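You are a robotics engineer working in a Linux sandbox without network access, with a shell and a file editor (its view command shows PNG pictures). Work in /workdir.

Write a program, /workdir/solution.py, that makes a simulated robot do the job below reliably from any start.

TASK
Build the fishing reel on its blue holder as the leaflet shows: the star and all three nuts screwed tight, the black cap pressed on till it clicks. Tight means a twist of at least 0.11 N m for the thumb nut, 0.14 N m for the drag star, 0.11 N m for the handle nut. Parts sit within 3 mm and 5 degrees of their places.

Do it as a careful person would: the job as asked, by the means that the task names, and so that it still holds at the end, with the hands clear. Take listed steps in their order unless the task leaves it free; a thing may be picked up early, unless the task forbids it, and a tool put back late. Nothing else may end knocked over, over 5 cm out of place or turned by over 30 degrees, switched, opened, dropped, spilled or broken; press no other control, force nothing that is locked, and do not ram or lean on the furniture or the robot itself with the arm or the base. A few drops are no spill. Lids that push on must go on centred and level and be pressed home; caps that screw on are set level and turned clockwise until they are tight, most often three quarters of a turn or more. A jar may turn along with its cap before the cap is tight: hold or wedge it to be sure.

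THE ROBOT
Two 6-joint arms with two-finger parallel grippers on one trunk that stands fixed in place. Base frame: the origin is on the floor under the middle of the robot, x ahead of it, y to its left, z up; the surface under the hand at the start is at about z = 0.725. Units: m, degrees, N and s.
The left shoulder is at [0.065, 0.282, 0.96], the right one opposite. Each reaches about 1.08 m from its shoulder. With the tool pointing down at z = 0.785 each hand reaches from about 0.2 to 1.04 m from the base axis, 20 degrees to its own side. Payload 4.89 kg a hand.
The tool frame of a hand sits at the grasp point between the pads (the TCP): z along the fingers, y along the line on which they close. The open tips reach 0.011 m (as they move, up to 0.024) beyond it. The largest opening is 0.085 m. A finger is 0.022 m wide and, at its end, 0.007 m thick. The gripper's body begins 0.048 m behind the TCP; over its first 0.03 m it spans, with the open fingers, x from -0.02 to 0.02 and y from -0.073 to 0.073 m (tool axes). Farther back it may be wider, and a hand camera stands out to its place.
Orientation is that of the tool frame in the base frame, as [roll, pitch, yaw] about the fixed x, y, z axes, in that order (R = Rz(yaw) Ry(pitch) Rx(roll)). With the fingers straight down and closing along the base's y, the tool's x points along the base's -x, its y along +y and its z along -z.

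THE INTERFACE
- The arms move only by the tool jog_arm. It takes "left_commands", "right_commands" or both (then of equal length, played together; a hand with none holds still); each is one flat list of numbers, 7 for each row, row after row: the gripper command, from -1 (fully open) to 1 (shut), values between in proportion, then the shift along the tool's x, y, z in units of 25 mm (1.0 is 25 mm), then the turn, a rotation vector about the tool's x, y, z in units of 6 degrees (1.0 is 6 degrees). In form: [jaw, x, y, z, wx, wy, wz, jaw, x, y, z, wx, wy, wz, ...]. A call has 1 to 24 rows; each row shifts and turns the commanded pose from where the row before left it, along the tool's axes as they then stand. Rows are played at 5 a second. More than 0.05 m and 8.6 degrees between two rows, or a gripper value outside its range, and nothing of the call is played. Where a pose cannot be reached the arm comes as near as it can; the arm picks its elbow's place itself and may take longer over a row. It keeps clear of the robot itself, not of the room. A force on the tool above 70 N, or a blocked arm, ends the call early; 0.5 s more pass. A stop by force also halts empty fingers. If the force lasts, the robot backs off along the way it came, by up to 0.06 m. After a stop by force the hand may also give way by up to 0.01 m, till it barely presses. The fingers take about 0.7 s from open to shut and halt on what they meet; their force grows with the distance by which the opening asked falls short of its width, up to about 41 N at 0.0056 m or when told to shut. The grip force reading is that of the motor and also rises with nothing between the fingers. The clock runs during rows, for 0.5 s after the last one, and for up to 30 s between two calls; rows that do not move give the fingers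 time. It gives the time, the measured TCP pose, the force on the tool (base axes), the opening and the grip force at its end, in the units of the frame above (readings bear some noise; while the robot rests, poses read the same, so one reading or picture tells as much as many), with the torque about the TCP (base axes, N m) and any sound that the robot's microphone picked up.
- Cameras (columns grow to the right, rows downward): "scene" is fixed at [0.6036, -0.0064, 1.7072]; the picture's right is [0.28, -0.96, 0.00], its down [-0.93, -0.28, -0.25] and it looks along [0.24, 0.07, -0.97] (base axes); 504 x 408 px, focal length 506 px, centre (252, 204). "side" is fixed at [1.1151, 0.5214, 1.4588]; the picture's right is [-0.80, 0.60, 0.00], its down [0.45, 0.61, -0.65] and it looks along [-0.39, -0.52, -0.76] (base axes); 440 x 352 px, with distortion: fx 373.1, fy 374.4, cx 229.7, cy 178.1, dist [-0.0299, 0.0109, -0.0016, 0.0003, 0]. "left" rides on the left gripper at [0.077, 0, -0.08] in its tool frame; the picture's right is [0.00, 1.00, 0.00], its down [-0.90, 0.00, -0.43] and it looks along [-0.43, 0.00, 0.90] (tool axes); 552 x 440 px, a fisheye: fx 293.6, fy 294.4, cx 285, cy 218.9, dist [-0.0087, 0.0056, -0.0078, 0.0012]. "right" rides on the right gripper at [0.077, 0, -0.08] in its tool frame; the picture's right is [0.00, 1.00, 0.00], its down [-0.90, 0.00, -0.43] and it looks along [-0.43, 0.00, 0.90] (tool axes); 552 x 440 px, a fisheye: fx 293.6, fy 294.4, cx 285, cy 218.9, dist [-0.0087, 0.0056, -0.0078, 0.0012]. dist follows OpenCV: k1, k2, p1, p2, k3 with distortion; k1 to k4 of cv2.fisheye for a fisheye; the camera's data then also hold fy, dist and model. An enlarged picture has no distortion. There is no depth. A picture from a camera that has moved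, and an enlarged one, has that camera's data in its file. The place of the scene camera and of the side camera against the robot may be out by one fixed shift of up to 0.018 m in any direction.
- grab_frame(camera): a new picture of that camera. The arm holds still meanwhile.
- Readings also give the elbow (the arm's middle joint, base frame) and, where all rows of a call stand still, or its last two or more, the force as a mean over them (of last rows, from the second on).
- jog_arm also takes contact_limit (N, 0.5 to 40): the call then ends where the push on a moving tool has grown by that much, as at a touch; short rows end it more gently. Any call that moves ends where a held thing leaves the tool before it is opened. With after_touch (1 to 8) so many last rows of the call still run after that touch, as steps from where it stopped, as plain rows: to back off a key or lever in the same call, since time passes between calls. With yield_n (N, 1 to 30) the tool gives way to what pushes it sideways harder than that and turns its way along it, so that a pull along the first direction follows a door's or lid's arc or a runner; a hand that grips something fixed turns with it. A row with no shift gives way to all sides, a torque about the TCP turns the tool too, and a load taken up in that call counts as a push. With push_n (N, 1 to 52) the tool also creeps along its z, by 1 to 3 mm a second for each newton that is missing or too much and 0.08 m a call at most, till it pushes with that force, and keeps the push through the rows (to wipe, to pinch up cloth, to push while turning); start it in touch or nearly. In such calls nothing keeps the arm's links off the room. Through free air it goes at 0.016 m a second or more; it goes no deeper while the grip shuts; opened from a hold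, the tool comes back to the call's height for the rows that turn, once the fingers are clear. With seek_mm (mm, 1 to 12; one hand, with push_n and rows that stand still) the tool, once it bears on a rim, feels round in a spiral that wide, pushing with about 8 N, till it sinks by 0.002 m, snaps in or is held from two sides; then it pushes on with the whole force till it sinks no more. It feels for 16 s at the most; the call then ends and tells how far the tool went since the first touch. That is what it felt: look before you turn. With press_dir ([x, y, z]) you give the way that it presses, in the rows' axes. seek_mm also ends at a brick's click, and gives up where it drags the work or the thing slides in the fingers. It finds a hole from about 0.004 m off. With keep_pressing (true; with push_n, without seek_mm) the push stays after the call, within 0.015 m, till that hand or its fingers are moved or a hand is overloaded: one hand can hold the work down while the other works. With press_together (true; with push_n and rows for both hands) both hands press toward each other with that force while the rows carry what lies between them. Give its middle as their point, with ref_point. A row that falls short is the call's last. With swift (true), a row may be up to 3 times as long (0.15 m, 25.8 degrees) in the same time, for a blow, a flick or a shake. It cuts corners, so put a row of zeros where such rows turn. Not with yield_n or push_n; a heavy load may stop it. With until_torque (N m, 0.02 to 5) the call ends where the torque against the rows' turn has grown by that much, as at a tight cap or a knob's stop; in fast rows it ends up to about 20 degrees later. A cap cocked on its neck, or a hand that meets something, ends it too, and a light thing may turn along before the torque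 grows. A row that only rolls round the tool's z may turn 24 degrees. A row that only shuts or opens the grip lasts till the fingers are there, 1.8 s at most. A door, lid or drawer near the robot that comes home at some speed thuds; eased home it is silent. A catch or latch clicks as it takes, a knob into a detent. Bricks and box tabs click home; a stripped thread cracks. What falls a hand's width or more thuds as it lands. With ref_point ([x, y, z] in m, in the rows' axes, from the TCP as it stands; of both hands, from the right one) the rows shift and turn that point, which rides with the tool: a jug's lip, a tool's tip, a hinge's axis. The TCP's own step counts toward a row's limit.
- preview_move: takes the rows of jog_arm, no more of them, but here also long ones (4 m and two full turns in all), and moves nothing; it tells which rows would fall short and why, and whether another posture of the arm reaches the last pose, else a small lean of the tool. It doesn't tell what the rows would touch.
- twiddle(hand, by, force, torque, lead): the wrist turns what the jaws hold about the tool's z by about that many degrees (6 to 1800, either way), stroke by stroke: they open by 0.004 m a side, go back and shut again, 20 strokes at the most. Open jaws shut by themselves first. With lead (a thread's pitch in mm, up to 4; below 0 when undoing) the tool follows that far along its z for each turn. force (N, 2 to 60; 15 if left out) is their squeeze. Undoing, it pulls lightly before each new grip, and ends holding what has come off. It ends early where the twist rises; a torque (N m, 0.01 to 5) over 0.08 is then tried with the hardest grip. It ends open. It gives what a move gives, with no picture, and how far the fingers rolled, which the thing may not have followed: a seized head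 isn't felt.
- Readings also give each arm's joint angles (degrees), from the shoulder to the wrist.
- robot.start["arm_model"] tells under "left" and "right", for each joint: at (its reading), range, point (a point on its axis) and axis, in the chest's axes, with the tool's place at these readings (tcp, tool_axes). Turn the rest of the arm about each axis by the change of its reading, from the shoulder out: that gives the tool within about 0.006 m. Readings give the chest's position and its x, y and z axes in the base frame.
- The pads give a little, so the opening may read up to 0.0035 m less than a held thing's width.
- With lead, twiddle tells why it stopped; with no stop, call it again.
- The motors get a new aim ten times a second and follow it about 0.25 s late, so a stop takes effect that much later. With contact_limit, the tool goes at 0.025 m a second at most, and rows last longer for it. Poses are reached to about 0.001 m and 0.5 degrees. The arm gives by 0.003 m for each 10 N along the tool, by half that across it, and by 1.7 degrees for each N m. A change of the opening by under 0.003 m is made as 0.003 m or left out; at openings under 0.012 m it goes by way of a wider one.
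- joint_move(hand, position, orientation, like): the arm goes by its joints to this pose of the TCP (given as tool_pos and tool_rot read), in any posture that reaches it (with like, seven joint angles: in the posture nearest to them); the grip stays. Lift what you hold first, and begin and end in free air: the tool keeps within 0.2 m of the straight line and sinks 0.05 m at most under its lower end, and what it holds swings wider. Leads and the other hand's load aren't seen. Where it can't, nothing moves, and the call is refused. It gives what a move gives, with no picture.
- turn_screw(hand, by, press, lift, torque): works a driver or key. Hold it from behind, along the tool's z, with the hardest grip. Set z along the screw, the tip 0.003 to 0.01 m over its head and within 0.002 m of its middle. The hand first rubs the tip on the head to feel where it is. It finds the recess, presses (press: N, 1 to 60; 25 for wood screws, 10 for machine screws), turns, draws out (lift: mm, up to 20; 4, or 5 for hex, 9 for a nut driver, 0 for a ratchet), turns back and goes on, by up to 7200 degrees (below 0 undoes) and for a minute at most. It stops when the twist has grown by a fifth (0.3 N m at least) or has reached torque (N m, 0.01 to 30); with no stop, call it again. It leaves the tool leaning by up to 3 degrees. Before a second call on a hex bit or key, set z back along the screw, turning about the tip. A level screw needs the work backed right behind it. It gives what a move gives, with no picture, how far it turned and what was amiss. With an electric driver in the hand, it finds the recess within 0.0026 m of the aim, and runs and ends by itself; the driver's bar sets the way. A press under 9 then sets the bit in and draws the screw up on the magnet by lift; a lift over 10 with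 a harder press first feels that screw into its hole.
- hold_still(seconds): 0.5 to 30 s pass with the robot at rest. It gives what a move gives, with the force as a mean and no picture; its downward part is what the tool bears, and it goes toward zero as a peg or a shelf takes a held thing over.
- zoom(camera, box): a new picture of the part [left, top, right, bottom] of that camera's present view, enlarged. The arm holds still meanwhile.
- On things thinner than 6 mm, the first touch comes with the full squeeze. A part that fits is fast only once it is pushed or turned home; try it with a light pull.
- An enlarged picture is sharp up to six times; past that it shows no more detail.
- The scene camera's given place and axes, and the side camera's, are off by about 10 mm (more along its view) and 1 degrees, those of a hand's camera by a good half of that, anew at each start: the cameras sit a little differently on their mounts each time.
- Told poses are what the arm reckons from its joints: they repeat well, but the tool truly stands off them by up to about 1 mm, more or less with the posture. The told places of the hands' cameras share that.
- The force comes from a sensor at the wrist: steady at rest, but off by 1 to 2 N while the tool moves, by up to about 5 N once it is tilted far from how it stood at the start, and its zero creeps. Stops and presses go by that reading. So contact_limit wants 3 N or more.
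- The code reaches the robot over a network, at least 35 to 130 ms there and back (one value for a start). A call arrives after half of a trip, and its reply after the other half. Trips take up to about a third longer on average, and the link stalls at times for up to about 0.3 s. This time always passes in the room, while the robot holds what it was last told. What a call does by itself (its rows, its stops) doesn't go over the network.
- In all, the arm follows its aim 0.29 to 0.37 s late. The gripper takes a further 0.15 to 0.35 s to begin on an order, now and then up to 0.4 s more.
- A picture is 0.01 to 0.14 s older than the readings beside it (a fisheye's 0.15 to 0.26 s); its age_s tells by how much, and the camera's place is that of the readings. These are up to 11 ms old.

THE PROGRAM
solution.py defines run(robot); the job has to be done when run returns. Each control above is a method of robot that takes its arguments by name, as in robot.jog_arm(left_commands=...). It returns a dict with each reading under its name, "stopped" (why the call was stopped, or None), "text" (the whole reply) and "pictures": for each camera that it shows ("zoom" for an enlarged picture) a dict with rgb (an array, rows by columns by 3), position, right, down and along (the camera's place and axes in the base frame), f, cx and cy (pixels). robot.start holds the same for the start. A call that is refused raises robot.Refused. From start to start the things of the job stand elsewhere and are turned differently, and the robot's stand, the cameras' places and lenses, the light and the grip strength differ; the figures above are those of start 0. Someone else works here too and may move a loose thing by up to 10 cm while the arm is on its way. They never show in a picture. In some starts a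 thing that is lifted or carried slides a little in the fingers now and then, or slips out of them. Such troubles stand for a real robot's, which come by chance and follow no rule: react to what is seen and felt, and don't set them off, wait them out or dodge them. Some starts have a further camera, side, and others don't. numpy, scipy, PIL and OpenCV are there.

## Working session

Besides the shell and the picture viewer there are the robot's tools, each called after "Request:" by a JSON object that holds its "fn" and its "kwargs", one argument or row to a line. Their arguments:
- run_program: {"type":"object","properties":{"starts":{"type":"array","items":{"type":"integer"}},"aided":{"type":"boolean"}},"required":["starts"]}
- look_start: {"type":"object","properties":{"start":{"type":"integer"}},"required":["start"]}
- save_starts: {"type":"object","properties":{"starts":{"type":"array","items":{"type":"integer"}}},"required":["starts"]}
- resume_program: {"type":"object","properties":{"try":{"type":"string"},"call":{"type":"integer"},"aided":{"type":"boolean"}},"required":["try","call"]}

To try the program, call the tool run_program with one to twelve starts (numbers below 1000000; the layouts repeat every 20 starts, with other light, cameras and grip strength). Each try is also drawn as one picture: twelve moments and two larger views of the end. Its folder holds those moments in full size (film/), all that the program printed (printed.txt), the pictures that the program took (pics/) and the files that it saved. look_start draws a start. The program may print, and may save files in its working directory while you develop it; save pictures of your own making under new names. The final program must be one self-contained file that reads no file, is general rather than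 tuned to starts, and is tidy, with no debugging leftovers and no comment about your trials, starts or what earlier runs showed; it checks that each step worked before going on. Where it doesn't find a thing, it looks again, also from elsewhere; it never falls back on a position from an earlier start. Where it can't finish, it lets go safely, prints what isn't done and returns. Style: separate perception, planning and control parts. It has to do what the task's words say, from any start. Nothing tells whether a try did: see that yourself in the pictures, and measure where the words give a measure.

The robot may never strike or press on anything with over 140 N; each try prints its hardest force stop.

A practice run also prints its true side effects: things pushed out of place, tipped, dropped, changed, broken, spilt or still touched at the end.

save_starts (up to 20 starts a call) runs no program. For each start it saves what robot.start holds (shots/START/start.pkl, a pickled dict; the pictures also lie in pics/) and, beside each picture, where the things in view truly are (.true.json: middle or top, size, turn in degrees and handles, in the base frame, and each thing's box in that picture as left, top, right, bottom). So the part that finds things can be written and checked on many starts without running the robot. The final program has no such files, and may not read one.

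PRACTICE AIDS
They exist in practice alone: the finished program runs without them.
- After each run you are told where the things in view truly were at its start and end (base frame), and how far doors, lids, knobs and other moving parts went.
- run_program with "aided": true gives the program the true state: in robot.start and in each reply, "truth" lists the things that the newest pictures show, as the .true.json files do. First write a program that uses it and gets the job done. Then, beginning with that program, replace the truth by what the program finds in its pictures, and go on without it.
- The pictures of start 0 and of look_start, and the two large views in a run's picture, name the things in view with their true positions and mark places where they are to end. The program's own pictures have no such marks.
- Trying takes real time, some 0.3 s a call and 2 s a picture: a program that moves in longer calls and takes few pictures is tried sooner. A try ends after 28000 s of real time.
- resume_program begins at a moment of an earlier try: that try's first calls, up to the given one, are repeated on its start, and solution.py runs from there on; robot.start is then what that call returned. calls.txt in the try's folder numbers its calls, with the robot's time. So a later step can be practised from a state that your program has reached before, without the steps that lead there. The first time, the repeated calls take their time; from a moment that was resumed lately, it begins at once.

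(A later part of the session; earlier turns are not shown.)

```bash
cd /workdir; cat src/00_head.py src/10_solids.py src/20_shapes.py
```

```text
"""Builds the fishing reel on its holder, in the order of the leaflet.

Lengths are millimetres, forces newtons and angles degrees; only class Hand
and class Eye convert to the robot's units.  The file has five parts: geometry,
the shapes of the parts, perception, planning, control, and then the job.
"""
from dataclasses import dataclass, field
from functools import cached_property, lru_cache

import cv2
import numpy as np
from scipy.optimize import least_squares
from scipy.spatial import ConvexHull
from scipy.spatial.transform import Rotation

# ----------------------------------------------------------------------------
# Geometry
# ----------------------------------------------------------------------------

UP = np.array([0.0, 0.0, 1.0])


class Trouble(Exception):
    """A step did not work."""


def turn(axis, degrees):
    """Rotation matrix about an axis."""
    axis = np.asarray(axis, float)
    return Rotation.from_rotvec(axis / np.linalg.norm(axis) * np.radians(degrees)).as_matrix()


def wrap(degrees, period=360.0):
    return (degrees + period / 2) % period - period / 2


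def unit(v):
    return v / np.maximum(np.linalg.norm(v, axis=-1, keepdims=True), 1e-12)


class Pose:
    """A rigid placement: the columns of R are its axes, p is its origin."""

    def __init__(self, R=None, p=(0.0, 0.0, 0.0)):
        self.R = np.eye(3) if R is None else np.array(R, float)
        self.p = np.array(p, float)

    def __matmul__(self, other):
        return Pose(self.R @ other.R, self.R @ other.p + self.p)

    def __call__(self, points):
        return np.asarray(points, float) @ self.R.T + self.p

    def inverse(self):
        return Pose(self.R.T, -self.R.T @ self.p)

    def shifted(self, by):
        return Pose(self.R, self.p + np.asarray(by, float))

    def raised(self, by):
        return self.shifted((0.0, 0.0, by))

    def swung(self, centre, degrees, axis=UP):
        """This pose turned about a line through a point."""
        R = turn(axis, degrees)
        return Pose(R @ self.R, R @ (self.p - centre) + centre)

    @property
    def yaw(self):
        return np.degrees(np.arctan2(self.R[1, 0], self.R[0, 0]))

    @property
    def tilt(self):
        return np.degrees(np.arccos(np.clip(self.R[2, 2], -1, 1)))


def placed(x=0.0, y=0.0, z=0.0, yaw=0.0):
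    return Pose(turn(UP, yaw), (x, y, z))


def tool_axes(heading, lean):
    """Fingers down and leaning by `lean` toward `heading`; the camera is on the other side."""
    return turn(UP, 180.0 + heading) @ turn((0, 1, 0), lean) @ turn((1, 0, 0), 180.0)


def angle_between(a, b):
    return np.degrees(Rotation.from_matrix(a.R.T @ b.R).magnitude())


def circle(radius, x=0.0, y=0.0):
    a = np.linspace(0, 2 * np.pi, 72, endpoint=False)
    return np.c_[x + radius * np.cos(a), y + radius * np.sin(a)]


def rectangle(x0, x1, y0, y1):
    return np.array([(x0, y0), (x1, y0), (x1, y1), (x0, y1)], float)


def hull(*outlines):
    points = np.concatenate(outlines)
    return points[ConvexHull(points).vertices]


def along_outline(outline, step):
    """Evenly spaced points of a closed outline, and its direction at each."""
    sides = np.roll(outline, -1, 0) - outline
    lengths = np.linalg.norm(sides, axis=1)
    ends = np.cumsum(lengths)
    count = max(16, int(ends[-1] / step))
    at = (np.arange(count) + 0.5) * ends[-1] / count
    i = np.searchsorted(ends, at)
    directions = sides[i] / lengths[i, None]
    return outline[i] + directions * (at - ends[i] + lengths[i])[:, None], directions


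def at_height(points, z):
    return np.c_[points, np.full(len(points), z)]


FACES = np.r_[at_height(circle(1.0)[::2], 0.0), [UP, -UP]]


@dataclass
class Block:
    """A convex prism; `shows` names those of its edges that can be relied on in a picture."""
    outline: np.ndarray
    low: float
    high: float
    shows: str = "top bottom sides"
    bevel: float = 0.0


class Shape:
    """A rigid thing made of blocks.  A hole is (x, y, radius, z of its mouth, 1 up or -1 down, bevel)."""

    def __init__(self, blocks, holes=()):
        self.blocks = blocks
        layers = [at_height(b.outline, z) for b in blocks for z in (b.low, b.high)]
        self.corners = np.concatenate(layers)
        self.middle = (self.corners.min(0) + self.corners.max(0)) / 2
        self.radius = np.linalg.norm(self.corners - self.middle, axis=1).max()
        self.height = self.corners[:, 2].max()
        self.limits = [np.maximum(a @ FACES.T, b @ FACES.T).max(0) for a, b in zip(layers[::2], layers[1::2])]
        self.step = np.clip(self.radius / 14, 1.0, 2.0)
        rims = [(b.outline, z, up, 1, b.bevel) for b in blocks
                for name, z, up in (("top", b.high, 1), ("bottom", b.low, -1)) if name in b.shows]
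        rims += [(circle(r, x, y)[::-1], z, up, 0, bevel) for x, y, r, z, up, bevel in holes]
        rows = [np.zeros((0, 8))]
        for outline, z, up, walled, bevel in rims:
            points, directions = along_outline(outline, self.step)
            inward = directions[:, ::-1] * (-1, 1)
            for inset, drop in {(bevel, 0.0), (0.0, bevel)}:
                rows.append(np.c_[at_height(points + inset * inward, z - up * drop), at_height(directions, 0.0),
                                  np.tile((up, walled), (len(points), 1))])
        self.rims = np.concatenate(rows)

    def edges(self, eye):
        """Points and directions of the edges that face an eye, all in the shape's own frame."""
        points, directions, up, walled = self.rims[:, :3], self.rims[:, 3:6], self.rims[:, 6], self.rims[:, 7]
        sight = eye - points
        seen = (sight[:, 2] * up > 0) | (walled * np.sum(np.cross(directions, UP) * sight, 1) > 0)
        points, directions = [points[seen]], [directions[seen]]
        for b in self.blocks:
            if "sides" in b.shows:
                sides, sight = np.roll(b.outline, -1, 0) - b.outline, eye[:2] - b.outline
                facing = sides[:, 1] * sight[:, 0] > sides[:, 0] * sight[:, 1]
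                heights = np.arange(b.low + 1.0, b.high - 0.9, self.step * 1.5)
                for corner in b.outline[facing != np.roll(facing, 1)]:
                    points.append(np.c_[np.tile(corner, (len(heights), 1)), heights])
                    directions.append(np.tile(UP, (len(heights), 1)))
        return np.concatenate(points), np.concatenate(directions)

    def reach_of_rays(self, starts, ends, grown):
        """How far along each ray (0 to 1) the shape, grown by a margin, is last left; -1 if it is missed."""
        far = np.full(len(starts), -1.0)
        rays = ends - starts
        nearest = np.clip(np.sum((self.middle - starts) * rays, 1) / np.sum(rays * rays, 1), 0, 1)
        close = np.linalg.norm(starts + nearest[:, None] * rays - self.middle, axis=1) < self.radius + 2 * abs(grown)
        if close.any():
            offset, slope = starts[close] @ FACES.T - grown, rays[close] @ FACES.T
            slope[np.abs(slope) < 1e-9] = 1e-9
            for limits in self.limits:
                t = (limits - offset) / slope
                enter, leave = np.where(slope < 0, t, 0).max(1), np.where(slope > 0, t, 1).min(1)
                far[close] = np.maximum(far[close], np.where(enter < leave, leave, -1))
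        return far


@dataclass(eq=False)
class Body:
    """A shape somewhere in the base frame."""
    shape: Shape
    pose: Pose

    @property
    def middle(self):
        return self.pose(self.shape.middle)

    @property
    def corners(self):
        return self.pose(self.shape.corners)

    def hides(self, points, eye, grown):
        inverse = self.pose.inverse()
        return self.shape.reach_of_rays(inverse(points), inverse(eye), grown) > 0


# ----------------------------------------------------------------------------
# The robot's hand and the reel.  A part's frame has its origin in the middle
# of its foot, z up, and its axes along the holder's when it is fitted.
# ----------------------------------------------------------------------------

TABLE_Z = 725.0
BOARD_Z = 737.0
CENTRE = (0.0, 0.0)
DRIVE = (0.0, -24.0)
STUDS = ((-33.4, 5.9), (33.4, 5.9))
PILLARS = ((-20.0, -28.6), (20.0, -28.6))
LOBED = hull(circle(40.0), circle(23.0, *DRIVE))


def rod(radius, low, high, at=CENTRE, shows="top bottom sides", bevel=0.0):
    return Block(circle(radius, *at), low, high, shows, bevel)


def bore(radius, height, bevel, at=CENTRE):
    return [(*at, radius, height, 1, bevel), (*at, radius, 0.0, -1, bevel)]


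def ring(radius, height, bevel, bore_radius, bore_bevel):
    return Shape([rod(radius, 0.0, height, bevel=bevel)], bore(bore_radius, height, bore_bevel))


def star_point(degrees):
    outline = np.array([(8.0, -4.4), (23.3, -2.1), (25.0, 0.0), (23.3, 2.1), (8.0, 4.4)])
    return Block(outline @ turn(UP, degrees)[:2, :2].T, 1.0, 9.0, "top bottom")


HOLDER = Shape(
    [Block(rectangle(-50, 50, -50, 50), 0.0, 9.3, "top"), rod(39.8, 10.0, 23.8, shows="top"),
     rod(40.4, 21.0, 21.8, shows="top"), rod(2.5, 24.0, 103.0, shows="top sides"), rod(1.3, 103.0, 105.0, shows=""),
     Block(rectangle(36, 48, -24, 36), 40.0, 62.0, "")]
    + [rod(3.5, 10.0, 10.5, (x, y), "top") for x in (-42, 42) for y in (-42, 42)]
    + [rod(3.5, 24.0, 72.0, at, "top sides") for at in PILLARS]
    + [block for at in STUDS for block in (rod(4.0, 24.0, 72.0, at, "top sides"), rod(2.5, 72.0, 113.0, at, "sides"),
                                           rod(1.3, 113.0, 116.0, at, ""))])

SHAPES = {
    "spool": Shape([rod(28.0, 0.0, 3.0, bevel=0.5), rod(26.0, 3.0, 43.0, shows="sides"), rod(28.0, 43.0, 46.0, bevel=0.5),
                    rod(8.0, 46.0, 56.0, shows="top sides", bevel=0.5)], bore(2.8, 56.0, 0.5)),
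    "plate": Shape([Block(LOBED, 0.0, 4.0), rod(4.75, 4.0, 61.0, DRIVE), rod(2.5, 61.0, 78.0, DRIVE, "sides")],
                   bore(8.4, 4.0, 0.0) + bore(2.9, 4.0, 0.0, STUDS[0]) + bore(2.9, 4.0, 0.0, STUDS[1])),
    "ratchet": ring(12.8, 7.0, 0.0, 5.4, 0.8),
    "pinion": ring(6.3, 15.0, 0.0, 2.9, 0.7),
    "gear": ring(16.7, 10.0, 0.0, 5.4, 0.8),
    "carbon washer": ring(15.0, 1.8, 0.4, 5.4, 0.4),
    "steel washer": ring(15.0, 1.8, 0.4, 5.4, 0.4),
    "sleeve": ring(8.0, 20.5, 0.4, 5.3, 0.6),
    "cover": Shape([Block(LOBED, 0.0, 30.0), rod(9.0, 30.0, 41.0, shows="top sides", bevel=0.4)],
                   [(0, 0, 3.3, 41.0, 1, 0.4), (*DRIVE, 8.8, 30.0, 1, 0.0)] + [(*at, 2.9, 30.0, 1, 0.0) for at in STUDS]),
    "thumb nut": ring(7.9, 13.0, 0.4, 2.9, 0.4),
    "cap": Shape([rod(12.0, 0.0, 14.0, bevel=0.6)], [(0, 0, 9.3, 0.0, -1, 0.0)]),
    "star": Shape([rod(10.0, 0.0, 10.0, shows="top bottom", bevel=0.4)] + [star_point(a) for a in range(30, 390, 60)],
                  bore(5.3, 10.0, 0.5)),
    "crank": Shape([rod(9.0, 0.0, 8.0, bevel=0.4), Block(rectangle(-6, 6, -45, 45), 0.0, 4.0, "top bottom")]
                   + [block for y in (-42, 42)
                      for block in (rod(9.0, 5.0, 25.0, (0, y)), rod(6.0, 25.0, 28.0, (0, y), "top"))],
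                   bore(2.9, 8.0, 0.4)),
    "handle nut": Shape([rod(8.0, 0.0, 15.5), rod(5.5, 15.5, 18.0, shows="top")], [(0, 0, 2.9, 0.0, -1, 0.0)]),
}

CAMERA_MOUNT = Pose(turn((0, 1, 0), -25.45) @ turn(UP, 90.0), (77.0, 0.0, -80.0))
SIDEWAYS = Pose([[0, 0, 1], [1, 0, 0], [0, 1, 0]])


def tip_depth(opening):
    """How far the finger tips reach past the grasp point."""
    return np.sqrt(57.1 ** 2 - (opening / 2 - 5) ** 2) - 32.46


@lru_cache(maxsize=None)
def hand_shape(opening):
    """The gripper as profiles in the tool's y and z, drawn out along its x."""
    y, z, knee = opening / 2, tip_depth(opening), 62 + 0.13 * opening
    finger = [(rectangle(y, y + 7.5, z - 37.5, z), 11),
              ([(y + 7, z - 40), (y + 14, z - 40), (y + 14, z - 10), (y + 11, z - 7), (y + 7, z - 7)], 7.5),
              ([(y, z - 55), (y + 33, z - 57), (y + 33, z - 46), (y + 19, z - 36), (y, z - 37)], 14),
              ([(max(y, 7), z - 42), (y + 14, z - 42), (y + 14, z - 55), (max(y, 7), z - 55), (7, -70), (22, -78)], 20),
              ([(y + 20, z - 50), (y + 33, z - 50), (knee, -68), (knee, -90), (knee - 25, -90)], 10)]
    blocks = [Block(hull(np.multiply(profile, (side, 1))), -half, half) for profile, half in finger for side in (1, -1)]
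    palm = [((-22, 22, -70, -48), -20, 20), ((-44, 44, -105, -66), -20, 20), ((-38, 38, -200, -95), -38, 38),
            ((-19, 19, -125, -78), -54, -20), ((-17, 17, -112, -77), 60, 97)]
    return Shape(blocks + [Block(rectangle(*box), low, high) for box, low, high in palm])


def fingers_in_view(tool, opening):
    return Body(Shape(hand_shape(round(opening)).blocks[:10]), tool @ SIDEWAYS)
```

```bash
cd /workdir; cat src/30_fit.py; cat dev/vis.py; cat dev/dims.py
```

```text
# ----------------------------------------------------------------------------
# Perception
# ----------------------------------------------------------------------------

FAINT_EDGE = 3.0     # grey levels per pixel at which an edge counts half


def sample(image, points):
    points = np.asarray(points, np.float32)
    flat = points.reshape(len(points), -1, 2)
    values = cv2.remap(image, flat[..., 0], flat[..., 1], cv2.INTER_LINEAR)
    return values.reshape(points.shape[:-1] + image.shape[2:])


class View:
    """A picture without distortion, the camera that took it, and what of the hand is in the way."""

    def __init__(self, rgb, f, centre, camera, hand=(), valid=None):
        self.rgb, self.f, self.centre, self.camera, self.hand = rgb, f, np.array(centre, float), camera, list(hand)
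        self.valid = np.ones(rgb.shape[:2], np.uint8) if valid is None else valid
        self.valid = cv2.erode(self.valid, np.ones((7, 7)), borderValue=0)

    @cached_property
    def gradients(self):
        smooth = cv2.GaussianBlur(self.rgb.astype(np.float32), (0, 0), 0.8)
        return [cv2.Sobel(smooth, -1, dx, 1 - dx, scale=1 / 8) * self.valid[..., None] for dx in (1, 0)]

    @cached_property
    def grain(self):
        """The direction of the edge at each pixel as a complex number of twice its angle, 1 long if it is clear."""
        gx, gy = self.gradients
        xx, yy, xy = (gx * gx).mean(2), (gy * gy).mean(2), (gx * gy).mean(2)
        return (xx - yy + 2j * xy) / (xx + yy + (1.5 * FAINT_EDGE) ** 2)

    def project(self, points):
        local = self.camera.inverse()(points)
        return self.centre + self.f * local[..., :2] / np.maximum(local[..., 2:], 1.0)

    def scale(self, point):
        """Pixels per millimetre at a point."""
        return self.f / max((point - self.camera.p) @ self.camera.R[:, 2], 1.0)

    def on_level(self, pixels, z):
        """Where the rays through pixels meet a level plane."""
        rays = at_height((np.atleast_2d(pixels) - self.centre) / self.f, 1.0) @ self.camera.R.T
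        return self.camera.p + rays * ((z - self.camera.p[2]) / rays[:, 2:])

    def shows(self, points, others=()):
        """Which points are in the picture and not hidden."""
        seen = sample(self.valid, self.project(points)) > 0
        for bodies, grown in ((others, -0.3), (self.hand, 0.6)):
            for body in bodies:
                if seen.any():
                    seen[seen] = ~body.hides(points[seen], self.camera.p, grown)
        return seen


class Contour:
    """The edges of a body that one view should show."""

    def __init__(self, view, body, others):
        points, directions = body.shape.edges(body.pose.inverse()(view.camera.p))
        seen = view.shows(body.pose(points), [body, *others])
        self.view, self.points = view, points[seen]
        self.share = seen.mean()
        self.scale = view.scale(body.middle)
        world = body.pose(self.points)
        self.pixels = view.project(world)
        tangents = unit(view.project(world + 0.1 * directions[seen] @ body.pose.R.T) - self.pixels)
        self.normals = np.c_[-tangents[:, 1], tangents[:, 0]]

    def find_edges(self, reach):
        """Offsets (mm) and strengths of the picture's edges on a line across each point."""
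        steps = np.arange(-reach * self.scale - 1, reach * self.scale + 1, 0.5)
        n = self.normals[:, None]
        lines = self.pixels[:, None] + steps[:, None] * n
        gx, gy = (sum(sample(g, lines + k * n[..., ::-1] * (1, -1)) for k in (-1.5, 0, 1.5)) / 3
                  for g in self.view.gradients)
        across, lengthwise = gx * n[..., :1] + gy * n[..., 1:], gx * n[..., 1:] - gy * n[..., :1]
        g = np.sqrt(np.maximum((across ** 2 - lengthwise ** 2).mean(2), 0))
        before, here, after = g[:, :-2], g[:, 1:-1], g[:, 2:]
        peak = (here > before) & (here >= after)
        fraction = np.where(peak, (after - before) / np.maximum(2 * (2 * here - before - after), 1e-6), 0)
        offsets = (steps[1:-1] + 0.5 * fraction) / self.scale
        return offsets, peak * here ** 2 / (here ** 2 + FAINT_EDGE ** 2)

    def slopes(self, body):
        """How each point moves across its edge (mm) as the body shifts (mm) and turns about its middle (degrees)."""
        world = body.pose(self.points)
        moved = [self.view.project(world + 0.1 * axis) - self.pixels for axis in np.eye(3)]
        shift = np.stack([np.sum(m * self.normals, 1) for m in moved], 1) / (0.1 * self.scale)
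        return np.c_[shift, np.radians(np.cross(world - body.middle, shift))]


def contours(views, body, others):
    found = [Contour(view, body, others) for view in views]
    return [c for c in found if len(c.points) >= 12]


def nudged(body, by):
    """The body shifted by by[:3] and turned by the rotation vector by[3:] about its middle."""
    R = Rotation.from_rotvec(by[3:], degrees=True).as_matrix()
    return Body(body.shape, Pose(R @ body.pose.R, R @ (body.pose.p - body.middle) + body.middle + by[:3]))


def grid(*spans, step=1.0):
    axes = [np.arange(-(s // step), s // step + 1) * step for s in spans]
    return np.stack(np.meshgrid(*axes, indexing="ij"), -1).reshape(-1, len(spans))


def search(views, body, others, shifts):
    """Of the given shifts, the one that lays the body's edges best on those of the pictures."""
    total, weight = np.zeros(len(shifts)), 1e-9
    for c in contours(views, body, others):
        pick = slice(None, None, 1 + len(c.points) // 110)
        world, n = body.pose(c.points[pick]), c.normals[pick]
        slopes = np.stack([c.view.project(world + axis) - c.pixels[pick] for axis in np.eye(3)])
        u, v = np.moveaxis(np.rint(c.pixels[pick] + np.tensordot(shifts, slopes, 1)).astype(int), -1, 0)
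        grain = c.view.grain
        found = grain[v.clip(0, grain.shape[0] - 1), u.clip(0, grain.shape[1] - 1)]
        total += c.share * (found * (n[:, 0] - 1j * n[:, 1]) ** 2).real.mean(1)
        weight += c.share
    best = np.argmax(total)
    return total[best] / weight, Body(body.shape, body.pose.shifted(shifts[best]))


def refine(views, body, others, doubt, expected=None, slack=0.9):
    """Fits a body's pose to the edges near it.

    `doubt` holds how far each of the six freedoms may be from `expected`.  Returns the
    share of the body's edges that the pictures confirm, and the fitted body.
    """
    expected, stiffness = expected or body, 1 / np.square(doubt)
    support = 0.0
    for blur in (slack, slack / 2, 0.22):
        found = contours(views, body, others)
        if not found:
            return 0.0, body
        terms = [(c, c.slopes(body), *c.find_edges(3 * blur + 0.3)) for c in found]
        astray = np.r_[body.middle - expected.middle,
                       Rotation.from_matrix(body.pose.R @ expected.pose.R.T).as_rotvec(degrees=True)]
        by = np.zeros(6)
        for _ in range(6):
            normal, pull, matches = np.diag(stiffness), -stiffness * astray, []
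            for c, slopes, offsets, strengths in terms:
                misses = offsets - (slopes @ by)[:, None]
                weights = strengths * np.exp(-0.5 * misses ** 2 / (blur ** 2 + (0.5 / c.scale) ** 2))
                matches.append(np.max(strengths * np.exp(-0.5 * misses ** 2 / (0.3 ** 2 + (0.7 / c.scale) ** 2)), 1))
                weights *= strengths ** 4
                weights *= 40 * min(c.scale, 5) / np.sqrt(60 * len(slopes)) / (weights.sum(1, keepdims=True) + 0.1)
                normal += slopes.T @ (slopes * weights.sum(1)[:, None])
                pull += slopes.T @ (weights * offsets).sum(1)
            by = np.linalg.solve(normal, pull)
            support = np.concatenate(matches).mean()
        body = nudged(body, by)
    return support, body
import sys,pickle,glob,os,time; sys.path.insert(0,'/workdir/dev')
from reel import *
np.set_printoptions(suppress=True,precision=2,linewidth=200)
NAME={'braid spool':'spool','drive plate':'plate','pinion':'pinion','ratchet wheel':'ratchet','main gear':'gear','carbon washer':'carbon washer','steel washer':'steel washer','spacer sleeve':'sleeve','side cover':'cover','crank handle':'crank','thumb nut':'thumb nut','spool cap':'cap','drag star':'star'}
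def load(f):
    d=pickle.load(open(f if f.endswith('.pkl') else f+'.pkl','rb')); p=d['pic']
    C=np.array([p['right'],p['down'],p['along']]).T; u,_,vt=np.linalg.svd(C); d['tool']=Pose(u@vt@CAMERA_MOUNT.R.T,d['p']); d['name']=f; return d
def view(d,M=CAMERA_MOUNT):
    p=d['pic']; return View(p['rgb'],p['f'],(p['cx'],p['cy']),d['tool']@M,[fingers_in_view(d['tool'],d['width'])])
def truth(tr):
    tr=tr['things'] if isinstance(tr,dict) else tr or []; out=[]
    for t in tr:
        k=NAME[t['name']]; T=placed(t['centre'][0]*1e3,t['centre'][1]*1e3,t['foot_top_z'][0]*1e3,t['yaw']+90)
        if k in('plate','cover'): T=T@placed(0,3.5,0)
        out.append((k,T,t))
    return out
def draw(v,bodies,others=(),size=552,crop=None,up=1,col=(0,255,0),text=''):
    im=np.ascontiguousarray(v.rgb[...,::-1]); o=np.zeros(2)
    if crop is not None:
        c=v.project(crop[0]); h=crop[1]*v.scale(crop[0])/2; s=size/(2*h); o=c-h
    else: s=size/max(im.shape[:2])
    im=cv2.warpAffine(im,np.array([[s,0,-o[0]*s],[0,s,-o[1]*s]]),(size,size),flags=cv2.INTER_CUBIC)
    for b in bodies:
        c=Contour(v,b,[x for x in list(others)+list(bodies) if x is not b])
        for u in (c.pixels-o)*s: cv2.circle(im,(int(u[0]*16),int(u[1]*16)),14,col,-1,cv2.LINE_AA,4)
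    im=np.ascontiguousarray(im[::-1,::-1]); cv2.putText(im,text,(3,14),0,0.5,(0,255,255),1); return im
def sheet(ims,cols,f='/workdir/tmp/m.png'):
    ims=list(ims)+[np.zeros_like(ims[0])]*(-len(ims)%cols)
    cv2.imwrite(f,np.vstack([np.hstack(ims[i:i+cols]) for i in range(0,len(ims),cols)]))
def delta(q): return CAMERA_MOUNT@Pose(Rotation.from_rotvec(q[3:6]/1e3).as_matrix(),q[:3])
def washer_mount(run,side,verbose=False):
    f=f'{run}/mount_{side}.pk'
    if os.path.exists(f) and not verbose: return delta(pickle.load(open(f,'rb')))
    ds=[load(f'{run}/c_{side}_{i}') for i in range(5)]
    W=min((T for k,T,_ in truth(ds[0]['truth']) if k=='carbon washer'),key=lambda T:T.p[1]).p; W=np.array([*np.round(W[:2]/2)*2,745.0])
    q=np.zeros(6)
    for it in range(2):
        obs=[]
        for d in ds:
            v=view(d,delta(q)); b=Body(SHAPES['carbon washer'],placed(*W))
            if it==0: s,b=search([v],b,[],np.c_[grid(14,14,step=0.5),np.zeros(57*57)]); s,b=refine([v],b,[],[5,5,5,.01,.01,.01],slack=1.5)
            s,b=refine([v],b,[],[5,5,5,.01,.01,.01]); obs.append((d,v.camera.inverse()(b.pose.p),s))
        def res(x):
            r=[x[:3]/8,x[3:6]/15,(x[6:]-W)/[2,2,0.5]]
            for d,c,s in obs:
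                e=(d['tool']@delta(x)).inverse()(x[6:])-c; n=unit(c); r+=[(e-n*(e@n))/0.2,[e@n/0.8]]
            return np.concatenate(r)
        o=least_squares(res,np.r_[q,W]); q=o.x[:6]
    if verbose: print(run[-8:],side,q,'W',o.x[6:]-W,'rms',np.sqrt(np.mean(o.fun[9:]**2)).round(2),np.array([s for _,_,s in obs]))
    pickle.dump(q,open(f,'wb')); return delta(q)
from vis import *
HS={4:(790,100),6:(790,0),9:(790,0),12:(790,0),18:(790,0),19:(790,50)}
FILE={'spool':'0_spool','plate':'1_plate','ratchet':'2_ratchet','pinion':'3_pinion','gear':'4_gear','carbon washer':'5_carbon','steel washer':'6_steel','sleeve':'9_sleeve','cover':'10_cover','thumb nut':'11_nut','cap':'12_cap','star':'13_star'}
REST={'plate':747,'ratchet':742,'gear':742,'carbon washer':745,'steel washer':745,'star':741}
def get(s,n):
    run=f'/workdir/runs/013_start{s}'
    if not os.path.exists(f'{run}/{n}.pkl'): return None,None
    d=load(f'{run}/{n}'); return d,view(d,washer_mount(run,d['side']))
def cases(kind):
    out=[]
    for s in HS:
        if kind=='holder':
            for side in('left','right'):
                vs=[get(s,f'h_{side}_{i}')[1] for i in(0,1)]; b=Body(HOLDER,placed(*HS[s],737))
                sc,b=refine(vs,b,[],[2,2,.1,.02,.02,1],slack=1.5); out.append((vs,b,sc))
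        else:
            for n in ('pre','grip'):
                d,v=get(s,f'{FILE[kind]}_{n}')
                if d is None or (s,kind)==(4,'plate'): continue
                T=min((T for k,T,_ in truth(d['truth']) if k==kind),key=lambda T:np.linalg.norm(T.p-d['p'])); T.p[2]=REST.get(kind,737)
                sc,b=refine([v],Body(SHAPES[kind],T),[],[2,2,.1,.02,.02,2],slack=1.2); out.append(([v],b,sc))
    return out
def hough(cs,at,rs,zs,top=6):
    S=np.zeros((len(rs),len(zs))); N=S+1e-9; a=np.linspace(0,2*np.pi,90,endpoint=False); e=np.c_[np.cos(a),np.sin(a),0*a]; t=np.c_[-np.sin(a),np.cos(a),0*a]
    for vs,b,_ in cs:
        for v in vs:
            P=b.pose(np.array([*at,0])+rs[:,None,None,None]*e+zs[None,:,None,None]*UP); u=v.project(P); tt=unit(v.project(P+0.1*t@b.pose.R.T)-u)
            sh=P.shape[:3]; gx,gy=(sample(g,u.reshape(-1,90,2)).reshape(*sh,3) for g in v.gradients)
            ac=(gx*-tt[...,1:]+gy*tt[...,:1]); le=gx*tt[...,:1]+gy*tt[...,1:]; g=np.sqrt(np.maximum((ac**2-le**2).mean(-1),0))
            S+=np.sqrt(g).mean(-1); N+=1
    S/=N; m=(S==cv2.dilate(S,np.ones((5,5)))); i,j=np.nonzero(m); o=np.argsort(-S[i,j])[:top]
    return ' '.join(f'(r{rs[i[k]]:.1f} z{zs[j[k]]:.1f} {S[i[k],j[k]]:.2f})' for k in o)
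```

```bash
cd /workdir; cat dev/exp3.py; cat dev/mont.py; ls runs; ls runs/013_start6 | head -150
```

```text
from exp1 import *
import traceback
def truth_list(r):
    tr=r.get('truth') or []; return tr['things'] if isinstance(tr,dict) else tr
def topose(t):
    k=NAME[t['name']]; T=placed(t['centre'][0]*1e3,t['centre'][1]*1e3,t['foot_top_z'][0]*1e3,t['yaw']+90)
    if k in('plate','cover'): T=T@placed(0,3.5,0)
    return k,T
def tile(h,pts,name):
    c=(h.pose@MOUNT).inverse()(pts); r=np.hypot(c[:,0],c[:,1]); u=np.array([285,218.9])+293.6*(np.arctan2(r,c[:,2])/r)[:,None]*c[:,:2]
    m=(u.min(0)+u.max(0))/2; r=(u.max(0)-u.min(0)).max()/2; lo,hi=np.maximum(m-r,0),np.minimum(m+r,[552,440])
    z=h.robot.zoom(camera=h.side,box=[int(lo[0]),int(lo[1]),int(hi[0]),int(hi[1])]); p=z['pictures']['zoom']
    cv2.imwrite(name+'.png',p['rgb'][::-1,::-1,::-1]); pickle.dump(dict(pic=p,R=h.pose.R,p=h.pose.p,side=h.side,width=h.width,truth=z.get('truth')),open(name+'.pkl','wb'))
def blue_pos(start):
    im=start['pictures']['scene']['rgb'].astype(int); p=start['pictures']['scene']
    C=np.array([p['right'],p['down'],p['along']]); T=truth_list(start)
    return im,p,C
def find_blue(h,pkls,H):
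    best=None
    for f in pkls:
        d=pickle.load(open(f+'.pkl','rb')); p=d['pic']; im=p['rgb'].astype(int)
        m=((im[...,2]>2.0*im[...,0]+8)&(im[...,2]>1.4*im[...,1])).astype(np.uint8); m=cv2.morphologyEx(m,cv2.MORPH_CLOSE,np.ones((5,5)))
        n,l,st,ce=cv2.connectedComponentsWithStats(m); cam=Pose(d['R'],d['p'])@MOUNT
        for i in range(1,n):
            v=cam.R@[(ce[i][0]-p['cx'])/p['f'],(ce[i][1]-p['cy'])/p['f'],1]; X=cam.p+v*(746-cam.p[2])/v[2]
            if st[i,4]>250 and np.abs(X-H.p)[:2].max()>62 and X[0]<H.p[0]+150 and (best is None or st[i,4]>best[0]): best=(st[i,4],X)
def strokes(h,goal,Q,lean,n,tag,span,torque,w,count,push):
    c=goal.p
    for s in range(count):
        if lean==0:
            roll=reach(h.side,h.aim)[1]; 
            if s or tag.startswith('x'):
                h.grip(w+9); h.play([h.aim.swung(c,20*k) for k in range(1,span//20+1)]); h.aim=Pose(h.aim.R,[*h.aim.p[:2],h.pose.p[2]]); h.grip(0)
            sp=span if s else int((150-roll)//20*20 if w<40 else (150-roll)//60*60); sp=min(sp,span)
            rows=[h.aim.swung(c,-20*k) for k in range(1,sp//20+1)]
        else:
            if s: h.grip(w+9); h.play([h.aim.swung(c,7.5*k) for k in range(1,17)]); h.grip(0)
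            sp=120 if s else 60
            rows=[h.aim.swung(c,-7.5*k).raised(0 if push else -0.8*7.5*k/360) for k in range(1,int(sp/7.5)+1)]
        opt=dict(until_torque=torque)
        if push: opt.update(push_n=push,press_dir=(h.aim.R.T@-UP).tolist())
        a=h.aim; h.play(rows,**opt)
        if push and not h.last['stopped']: h.aim=h.aim.raised(h.pose.p[2]-h.aim.p[2])
        h.show(f'{tag}{s} {sp} h={h.pose.p[2]-Q.p[2]:.1f}')
        h.shoot(goal((0,0,10)),70,f'{n}_st{s}')
        if h.last['stopped']:
            print('   turned',wrap(h.pose.yaw-a.yaw),h.last['stopped'])
            h.play([h.aim.swung(c,-2*k) for k in range(1,13)],until_torque=torque); h.show('more'); print('   turned',wrap(h.pose.yaw-a.yaw))
            return
def run(robot):
    L,H=world(robot.start); hands={s:Hand(robot,s) for s in PARK}; built=[['holder',H]]
    var=int(round(L[0][1].yaw))%2 if False else int(sum(abs(i[1].yaw) for i in L))%2
    print('variant',var)
    names=[]
    W=max((i[1] for i in L if i[0]=='carbon'),key=lambda T:-T.p[1]).p+[0,0,2]
    for side,sg in (('left',1),('right',-1)):
        h=hands[side]; o=hands['left' if sg<0 else 'right']; o.go(PARK[o.side])
        h.go(Pose(tool_axes(0,15),H.p+[35,sg*170,263])); h.go(h.aim)
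        for i,(x0,x1) in enumerate([(-210,-20),(-20,170)]):
            for j,(y0,y1) in enumerate([(-60,120),(90,280),(220,400)]):
                names.append(f's_{side}_{i}{j}'); tile(h,np.array([H.p+[x,sg*y,0] for x in(x0,x1) for y in(y0,y1)]),names[-1])
        lean=next(l for l in range(0,40,5) if reach(side,Pose(tool_axes(-sg*20,l),W+[0,0,130]))[0]>20)
        for i,(dl,roll,d) in enumerate([(0,0,65),(0,-90,65),(0,0,125),(0,90,65),(22,0,75)]):
            R=tool_axes(-sg*20,lean+dl)@turn(UP,roll); h.go(Pose(R,W-d*R[:,2])); h.go(h.aim); h.shoot(W,60,f'c_{side}_{i}')
        h.go(h.aim.raised(130))
        for i,hd in enumerate((-sg*20,-sg*60)):
            lean=next(l for l in range(0,40,5) if reach(side,Pose(tool_axes(hd,l),H.p+[0,0,190]))[0]>8 or l==35)
            h.go(Pose(tool_axes(hd,lean),H.p+[0,0,190])); h.go(h.aim); h.shoot(H.p+[0,0,50],170,f'h_{side}_{i}')
    B=find_blue(h,names,H); print('blue',B)
    if B is not None: L.append(['blue',placed(B[0],B[1],737)])
    leans=(0,8,15,22,28)
    steps=STEPS+[('nut',-33.4,5.9,107,116.5),('cap',0,0,109,117),('star',0,-24,120.5,151),('crank',0,-24,131,151),('blue',0,-24,139,151),('nut',33.4,5.9,107,116.5)]
    for n,(k,x,y,z,tip) in enumerate(steps):
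        goal=H@placed(x,y,z); screw=k in('nut','star','blue')
        for attempt in range(3):
            it=next((i for i in L if i[0]==k),None)
            if it is None: return
            rest=[i for i in L if i is not it]
            if k=='blue':
                h=hands['right']; h.jaw=1-2*40/85
                for hd in (-45,45,-45):
                    P=it[1]@grasp(SITES[k],hd,0); h.go(high('right',h.aim,max(h.aim.p[2],P.p[2]+25)),P.raised(max(25,h.aim.p[2]-P.p[2])),P.raised(25)); h.go(P,contact_limit=6); h.grip(0); h.show('centre'); h.grip(40)
            if plan(k,it[1],goal,737+tip,rest+built,((0,8,15) if not(screw and var and k=='nut') else (15,22)) if screw else leans) is None: print('NOPLAN',k); return
            h,G,Q,E,drop=fetch(hands,k,it[1],goal,737+tip,rest+built,((0,8,15) if not(screw and var and k=='nut') else (15,22)) if screw else leans,n)
            tl=[t for t in truth_list(robot.zoom(camera=h.side,box=[100,50,450,400])) if NAME[t['name']]==k]
            want=h.pose@G.inverse()
            if tl:
                t=min(tl,key=lambda t:np.linalg.norm(topose(t)[1].p-want.p)); off=topose(t)[1].p-want.p
                print('   inhand',off.round(1),'tilt',t['tilt'],'yaw',round(wrap(topose(t)[1].yaw-want.yaw)),'SLIP' if np.abs(off).max()>2 or t['tilt']>2 else '')
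                if 2.5<np.abs(off).max()<15: Q=Q.shifted(-off*(np.abs(off)>1.5)); h.go(h.aim.shifted(-off*(np.abs(off)>1.5)))
            if abs(h.width-SITES[k][2])<4: break
            print('LOST',k); h.grip(85); h.go(PARK[h.side]); tl=[t for t in truth_list(robot.grab_frame(camera='scene')) if NAME[t['name']]==k and np.linalg.norm(topose(t)[1].p[:2]-H.p[:2])>50]
            print('   now',[(t['centre'],t['tilt'],t['foot_top_z']) for t in tl])
            if not tl: return
            t=min(tl,key=lambda t:np.linalg.norm(topose(t)[1].p-it[1].p) if len([i for i in L if i[0]==k])==1 else -min(np.linalg.norm(topose(t)[1].p-i[1].p) for i in rest if i[0]==k))
            it[1]=topose(t)[1]
            if t['tilt']>10 and t['tilt']<170 or k in('carbon','steel'): return
        L.remove(it); lean=round(np.degrees(np.arccos(min(1,-Q.R[2,2]))))
        end=Q.raised(drop if drop>0 else -1.5)
        if screw:
            h.go(end,step=4,contact_limit=5); h.show(f'in {h.pose.p[2]-Q.p[2]:.1f}')
            h.go(h.aim.raised(-3),step=1); h.show(f'push {h.pose.p[2]-Q.p[2]:.1f}')
            h.go(h.aim.raised(2),step=1);
            h.shoot(goal((0,0,10)),70,f'{n}_on')
            strokes(h,goal,Q,lean,n,k,280 if k!='star' else 240,0.15 if k!='star' else 0.18,SITES[k][2],7 if lean==0 else 14,3 if not var or k!='nut' else 0)
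        elif k=='cap':
            h.go(end.raised(-3),step=4,contact_limit=5); h.show(f'in {h.pose.p[2]-Q.p[2]:.1f}')
            for f in (10,20,30,40):
                h.play([h.aim]*8,push_n=f,press_dir=(h.aim.R.T@-UP).tolist()); h.aim=h.pose; h.show(f'press{f} {h.pose.p[2]-Q.p[2]:.1f}')
                if 'click' in h.last['text']: break
        else:
            for a in range(3):
                h.go(end,step=5,contact_limit=6+3*a); h.show(f'in {h.pose.p[2]-Q.p[2]:.1f}')
                if h.pose.p[2]-end.p[2]<3.5: break
                h.shoot((h.pose@G.inverse())((0,0,5)),110,f'{n}_{k}_stuck{a}')
            if h.pose.p[2]-end.p[2]>5: print('STUCK'); return
        leave(h,k,goal,n); built.append([k,goal])
_run=run
def run(robot):
    try: _run(robot)
    except Exception: traceback.print_exc(file=sys.stdout)
    print('\n'*3+' '*2500)
import sys,cv2,numpy as np
# usage: mont.py out cols size files...
out,cols,size=sys.argv[1],int(sys.argv[2]),int(sys.argv[3]); fs=sys.argv[4:]
ims=[]
for f in fs:
    im=cv2.imread(f)
    if im is None: im=np.zeros((size,size,3),np.uint8)
    s=size/max(im.shape[:2]); im=cv2.resize(im,None,fx=s,fy=s,interpolation=cv2.INTER_AREA if s<1 else cv2.INTER_CUBIC)
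    c=np.zeros((size,size,3),np.uint8); c[:im.shape[0],:im.shape[1]]=im[:size,:size]
    cv2.putText(c,f.split('/')[-1][:-4],(3,14),0,0.5,(0,255,255),1); ims.append(c)
while len(ims)%cols: ims.append(np.zeros_like(ims[0]))
cv2.imwrite(out,np.vstack([np.hstack(ims[i:i+cols]) for i in range(0,len(ims),cols)]))
002_start0
003_start0
004_start0
005_start0
006_start0
007_start0
008_start0
008_start1
009_start18
009_start9
010_start9
011_start12
011_start13
011_start18
011_start19
011_start4
011_start6
011_start9
012_start12
012_start13
012_start18
012_start19
012_start4
012_start6
012_start9
013_start12
013_start18
013_start19
013_start4
013_start6
013_start9
0_spool_done.pkl
0_spool_done.png
0_spool_grip.pkl
0_spool_grip.png
0_spool_over.pkl
0_spool_over.png
0_spool_pre.pkl
0_spool_pre.png
10_cover_done.pkl
10_cover_done.png
10_cover_grip.pkl
10_cover_grip.png
10_cover_over.pkl
10_cover_over.png
10_cover_pre.pkl
10_cover_pre.png
11_nut_done.pkl
11_nut_done.png
11_nut_grip.pkl
11_nut_grip.png
11_nut_over.pkl
11_nut_over.png
11_nut_pre.pkl
11_nut_pre.png
11_on.pkl
11_on.png
11_st0.pkl
11_st0.png
11_st1.pkl
11_st1.png
11_st2.pkl
11_st2.png
11_st3.pkl
11_st3.png
11_st4.pkl
11_st4.png
11_st5.pkl
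11_st5.png
11_st6.pkl
11_st6.png
11_st7.pkl
11_st7.png
11_st8.pkl
11_st8.png
11_st9.pkl
11_st9.png
12_cap_done.pkl
12_cap_done.png
12_cap_grip.pkl
12_cap_grip.png
12_cap_over.pkl
12_cap_over.png
12_cap_pre.pkl
12_cap_pre.png
13_star_grip.pkl
13_star_grip.png
13_star_over.pkl
13_star_over.png
13_star_pre.pkl
13_star_pre.png
1_plate_done.pkl
1_plate_done.png
1_plate_grip.pkl
1_plate_grip.png
1_plate_over.pkl
1_plate_over.png
1_plate_pre.pkl
1_plate_pre.png
2_ratchet_done.pkl
2_ratchet_done.png
2_ratchet_grip.pkl
2_ratchet_grip.png
2_ratchet_over.pkl
2_ratchet_over.png
2_ratchet_pre.pkl
2_ratchet_pre.png
3_pinion_done.pkl
3_pinion_done.png
3_pinion_grip.pkl
3_pinion_grip.png
3_pinion_over.pkl
3_pinion_over.png
3_pinion_pre.pkl
3_pinion_pre.png
4_gear_done.pkl
4_gear_done.png
4_gear_grip.pkl
4_gear_grip.png
4_gear_over.pkl
4_gear_over.png
4_gear_pre.pkl
4_gear_pre.png
5_carbon_done.pkl
5_carbon_done.png
5_carbon_grip.pkl
5_carbon_grip.png
5_carbon_over.pkl
5_carbon_over.png
5_carbon_pre.pkl
5_carbon_pre.png
6_steel_done.pkl
6_steel_done.png
6_steel_grip.pkl
6_steel_grip.png
6_steel_over.pkl
6_steel_over.png
6_steel_pre.pkl
6_steel_pre.png
7_carbon_done.pkl
7_carbon_done.png
7_carbon_grip.pkl
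7_carbon_grip.png
7_carbon_over.pkl
7_carbon_over.png
7_carbon_pre.pkl
7_carbon_pre.png
8_steel_done.pkl
8_steel_done.png
8_steel_grip.pkl
8_steel_grip.png
8_steel_over.pkl
8_steel_over.png
8_steel_pre.pkl
8_steel_pre.png
9_sleeve_done.pkl
9_sleeve_done.png
9_sleeve_grip.pkl
9_sleeve_grip.png
9_sleeve_over.pkl
9_sleeve_over.png
9_sleeve_pre.pkl
9_sleeve_pre.png
c_left_0.pkl
c_left_0.png
c_left_1.pkl
c_left_1.png
c_left_2.pkl
c_left_2.png
c_left_3.pkl
c_left_3.png
c_left_4.pkl
c_left_4.png
c_right_0.pkl
c_right_0.png
c_right_1.pkl
c_right_1.png
c_right_2.pkl
c_right_2.png
c_right_3.pkl
c_right_3.png
```

View /workdir/start0/pics/000_scene.png

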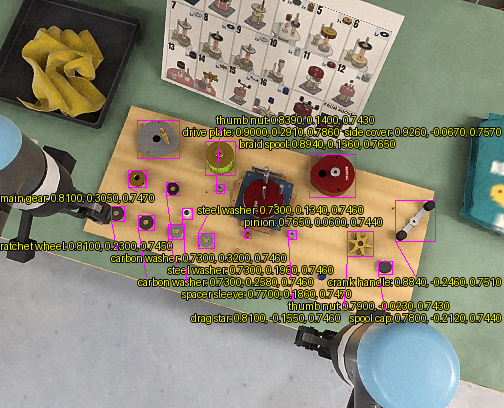

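```bash
cd /workdir; cat dev/exp1.py; ls pics tmp | head -60; grep -n "nut\|cap\|star" runs/013_start6/printed.txt | cut -c1-260 | head -70
```

```text
from ctl0 import *
SITES={'spool':(0,0,56,33),'plate':(0,-24,9.5,38),'ratchet':(0,0,26,-2.5),'pinion':(0,0,13,3),'gear':(0,0,34,0),'carbon':(0,0,30,-5),'steel':(0,0,30,-5),'sleeve':(0,0,16,6),
 'cover':(0,0,18,32.2),'nut':(0,0,16,3),'cap':(0,0,24,4),'star':(0,0,50,1.5),'crank':(0,0,18,1.2),'blue':(0,0,16,7)}
KEYED={'plate','cover','crank','star'}
NAME={'braid spool':'spool','drive plate':'plate','pinion':'pinion','ratchet wheel':'ratchet','main gear':'gear','carbon washer':'carbon','steel washer':'steel','spacer sleeve':'sleeve','side cover':'cover','crank handle':'crank','thumb nut':'nut','spool cap':'cap','drag star':'star'}
# kind, x,y, seat z (above board), shaft tip z
STEPS=[('spool',0,0,24,104),('plate',0,0,72,116.5),('ratchet',0,-24,76,151),('pinion',0,0,80,104),('gear',0,-24,83,151),('carbon',0,-24,93,151),('steel',0,-24,95,151),('carbon',0,-24,97,151),('steel',0,-24,99,151),('sleeve',0,-24,101,151),('cover',0,0,76,151)]
def world(start):
    tr=start['truth']; tr=tr['things'] if isinstance(tr,dict) else tr
    L=[]
    for t in tr:
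        k=NAME[t['name']]; T=placed(t['centre'][0]*1e3,t['centre'][1]*1e3,t['foot_top_z'][0]*1e3,t['yaw']+90)
        if k in('plate','cover'): T=T@placed(0,3.5,0)
        if k=='plate': T.p=np.round(T.p/5)*5; T.p[2]=747
        if k in('carbon','steel'): T.p[2]=744.6
        if k=='gear': H=placed(T.p[0]+30,T.p[1]-255,737)
        L.append([k,T])
    return L,H
def plan(k,T,goal,entry,others,leans,sides=('left','right')):
    site=SITES[k]; w=site[2]; po=hand_points(w+9); pc=hand_points(w)
    mp=Map(others+[[k,T]],2.0); mg=Map(others,2.0); best=None
    for side in sides:
      for lean in leans:
        picks=[];places=[]
        for h in range(-180,180,10):
            hp=h-T.yaw
            if k=='star': hp=round(hp/60)*60+30
            if k=='crank': hp=round((hp-90)/180)*180+90
            G=grasp(site,hp,lean); P=T@G
            if abs(reach(side,P)[1])<150 and min(reach(side,P)[0],reach(side,P.raised(40))[0])>5:
                g=mp.gap(P,po)
                if g>0.5: picks.append((-abs(reach(side,P)[1])/300+min(reach(side,P)[0],20)/20+min(g,2),hp,G))
        for sc,hp,G in (picks if k in KEYED-{'star'} else sorted(picks,key=lambda a:-a[0])[:1]):
            for gy in ([0] if k in KEYED-{'star','crank'} else [0,180] if k=='crank' else [h-hp for h in range(-180,180,10)]):
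                Q=goal@placed(yaw=gy)@G; hi=Q.raised(entry-goal.p[2]+10); m,roll=reach(side,hi)
                if m<5 or abs(roll)>150: continue
                drop=max(0,1.0-min(mg.gap(Q,po),mg.gap(Q,pc)))
                s=sc-drop/2-abs(lean)/20+min(m,20)/20-abs(roll)/300
                if best is None or s>best[0]: best=(s,side,lean,hp,gy,G,Q,drop)
    return best
PARK={'left':Pose(tool_axes(0,0),(560,400,1000)),'right':Pose(tool_axes(0,0),(560,-400,1000))}
def high(side,P,z):
    P=P.raised(z-P.p[2]); b=np.array([60,420 if side=='left' else -420,z])
    while reach(side,P)[0]<6: P=P.shifted(unit(b-P.p)*3)
    return P
def fetch(hands,k,T,goal,entry,others,leans,n,sides=('left','right')):
    b=plan(k,T,goal,entry,others,leans,sides); _,side,lean,hp,gy,G,Q,drop=b
    print(f'== {n} {k} {side} lean {lean} pickheading {hp+T.yaw:.0f} place {hp+gy:.0f} drop {drop:.1f}')
    h=hands[side]; o=hands['left' if side=='right' else 'right']
    if np.linalg.norm(o.aim.p-PARK[o.side].p)>1: o.go(high(o.side,o.aim,max(o.aim.p[2],945)),PARK[o.side])
    P=T@G; w=SITES[k][2]; top=max(s[3] for s in SOL[k])
    h.jaw=1-2*(w+9)/85
    h.go(high(side,h.aim,max(h.aim.p[2],945)),high(side,P,945),high(side,P,P.p[2]+60)); h.go(h.aim)
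    h.shoot(T((0,0,top/2)),60 if k not in('plate','cover','crank','spool') else 130,f'{n}_{k}_pre')
    h.go(P.raised(top-SITES[k][3]+8)); h.go(P,contact_limit=6); h.show('down')
    h.grip(0); h.show('grip')
    sz=50 if k not in('plate','cover','crank','spool') else 110
    h.shoot(T((0,0,top/2)),sz,f'{n}_{k}_grip')
    E=Q.raised(entry-goal.p[2]); z=max(E.p[2]+25,P.p[2]-T.p[2]+905)
    h.go(P.raised(25),step=15); h.show('lift')
    h.go(high(side,P,z),high(side,E,z),E.raised(8)); h.go(h.aim); h.show('over')
    h.shoot((h.pose@G.inverse())((0,0,top/2-6)),sz+10,f'{n}_{k}_over')
    return h,G,Q,E,drop
def leave(h,k,goal,n):
    w=SITES[k][2]; h.grip(w+9); h.show('open'); h.go(high(h.side,h.aim,max(h.aim.p[2]+50,925))); h.show('up')
    h.shoot(goal((0,0,10)),120,f'{n}_{k}_done')
def run(robot):
    L,H=world(robot.start); hands={s:Hand(robot,s) for s in PARK}; built=[['holder',H]]
    leans=(0,8,15,25) if L[0][1].p[0]>830 else (20,25)
    for n,(k,x,y,z,tip) in enumerate(STEPS):
        it=next(i for i in L if i[0]==k); L.remove(it); goal=H@placed(x,y,z)
        h,G,Q,E,drop=fetch(hands,k,it[1],goal,737+tip,L+built,leans,n)
        end=Q.raised(drop if drop>0 else -1.5)
        for a in range(3):
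            h.go(end,step=5,contact_limit=6); h.show(f'in {h.pose.p[2]-Q.p[2]:.1f}')
            if h.pose.p[2]-end.p[2]<3.5: break
            h.shoot((h.pose@G.inverse())((0,0,5)),110,f'{n}_{k}_stuck{a}')
        if h.pose.p[2]-end.p[2]>3.5: print('STUCK'); return
        leave(h,k,goal,n); built.append([k,goal])
pics:

tmp:
leafrow0.png
leafrow1.png
leafrow2.png
m.png
m1.png
m2.png
m3.png
ov0.png
ov1.png
102:== 11 nut right lean 15 pickheading 30 place 20 drop 0.0
110:nut0 60 h=3.3  t=312/488 p=[752.8   8.9 876.9] d=[ 0.  -0.2  0.9] a=0.2 F=[ 0.8 -2.1  3.6] T=[ 0.03 -0.03  0.  ] w=14.8 g=33.9  
111:nut1 120 h=2.0 t=322/524 p=[751.7   9.1 875.6] d=[-1.1 -0.  -0.1] a=0.3 F=[0.5 1.3 0.6] T=[-0.01 -0.03 -0.01] w=15.9 g=33.7  
112:nut2 120 h=2.1 t=332/562 p=[751.4   9.2 875.7] d=[-1.4  0.1  0.3] a=0.5 F=[5.  1.4 0.8] T=[ 0.05 -0.1   0.02] w=15.7 g=34.1  
113:nut3 120 h=2.4 t=343/611 p=[751.    9.2 876. ] d=[-1.8  0.1  0.8] a=0.5 F=[5.8 2.2 0.2] T=[-0.01 -0.1   0.02] w=14.8 g=34.0  
114:nut4 120 h=3.1 t=355/659 p=[750.4   9.2 876.7] d=[-2.4  0.1  1.8] a=0.6 F=[6.4 4.4 0.5] T=[ 0.08 -0.16  0.06] w=15.9 g=34.2  
115:nut5 120 h=3.5 t=365/716 p=[748.6   9.5 877.1] d=[-4.2  0.4  2.5] a=0.7 F=[6.4 5.7 0.5] T=[ 0.26 -0.05  0.07] w=14.8 g=34.0  
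116:nut6 120 h=2.7 t=376/781 p=[747.5   9.3 876.3] d=[-5.3  0.2  1.9] a=0.6 F=[7.4 6.3 0.5] T=[ 0.29 -0.15  0.07] w=15.7 g=33.8  
117:nut7 120 h=3.1 t=389/865 p=[746.6   9.6 876.7] d=[-6.2  0.5  2.6] a=0.9 F=[7.8 8.7 0.2] T=[ 0.28 -0.26  0.1 ] w=14.8 g=33.9  
118:nut8 120 h=3.6 t=401/947 p=[745.6   9.  877.2] d=[-7.2 -0.1  3.4] a=1.1 F=[7.5 9.2 0.6] T=[ 0.32 -0.21  0.08] w=14.8 g=33.7  
119:nut9 120 h=2.8 t=414/1046 p=[745.9   9.6 876.4] d=[0. 0. 0.] a=0.0 F=[ 5.4  1.7 -1.5] T=[-0.02 -0.03  0.01] w=14.8 g=33.7 stopped in row 16 (right hand): the torque grew by the amount asked; the commanded pose is now the measured on 
125:== 12 cap left lean 28 pickheading -40 place -60 drop 0.0
139:== 13 star right lean 0 pickheading 30 place 60 drop 0.0
145:LOST star
```

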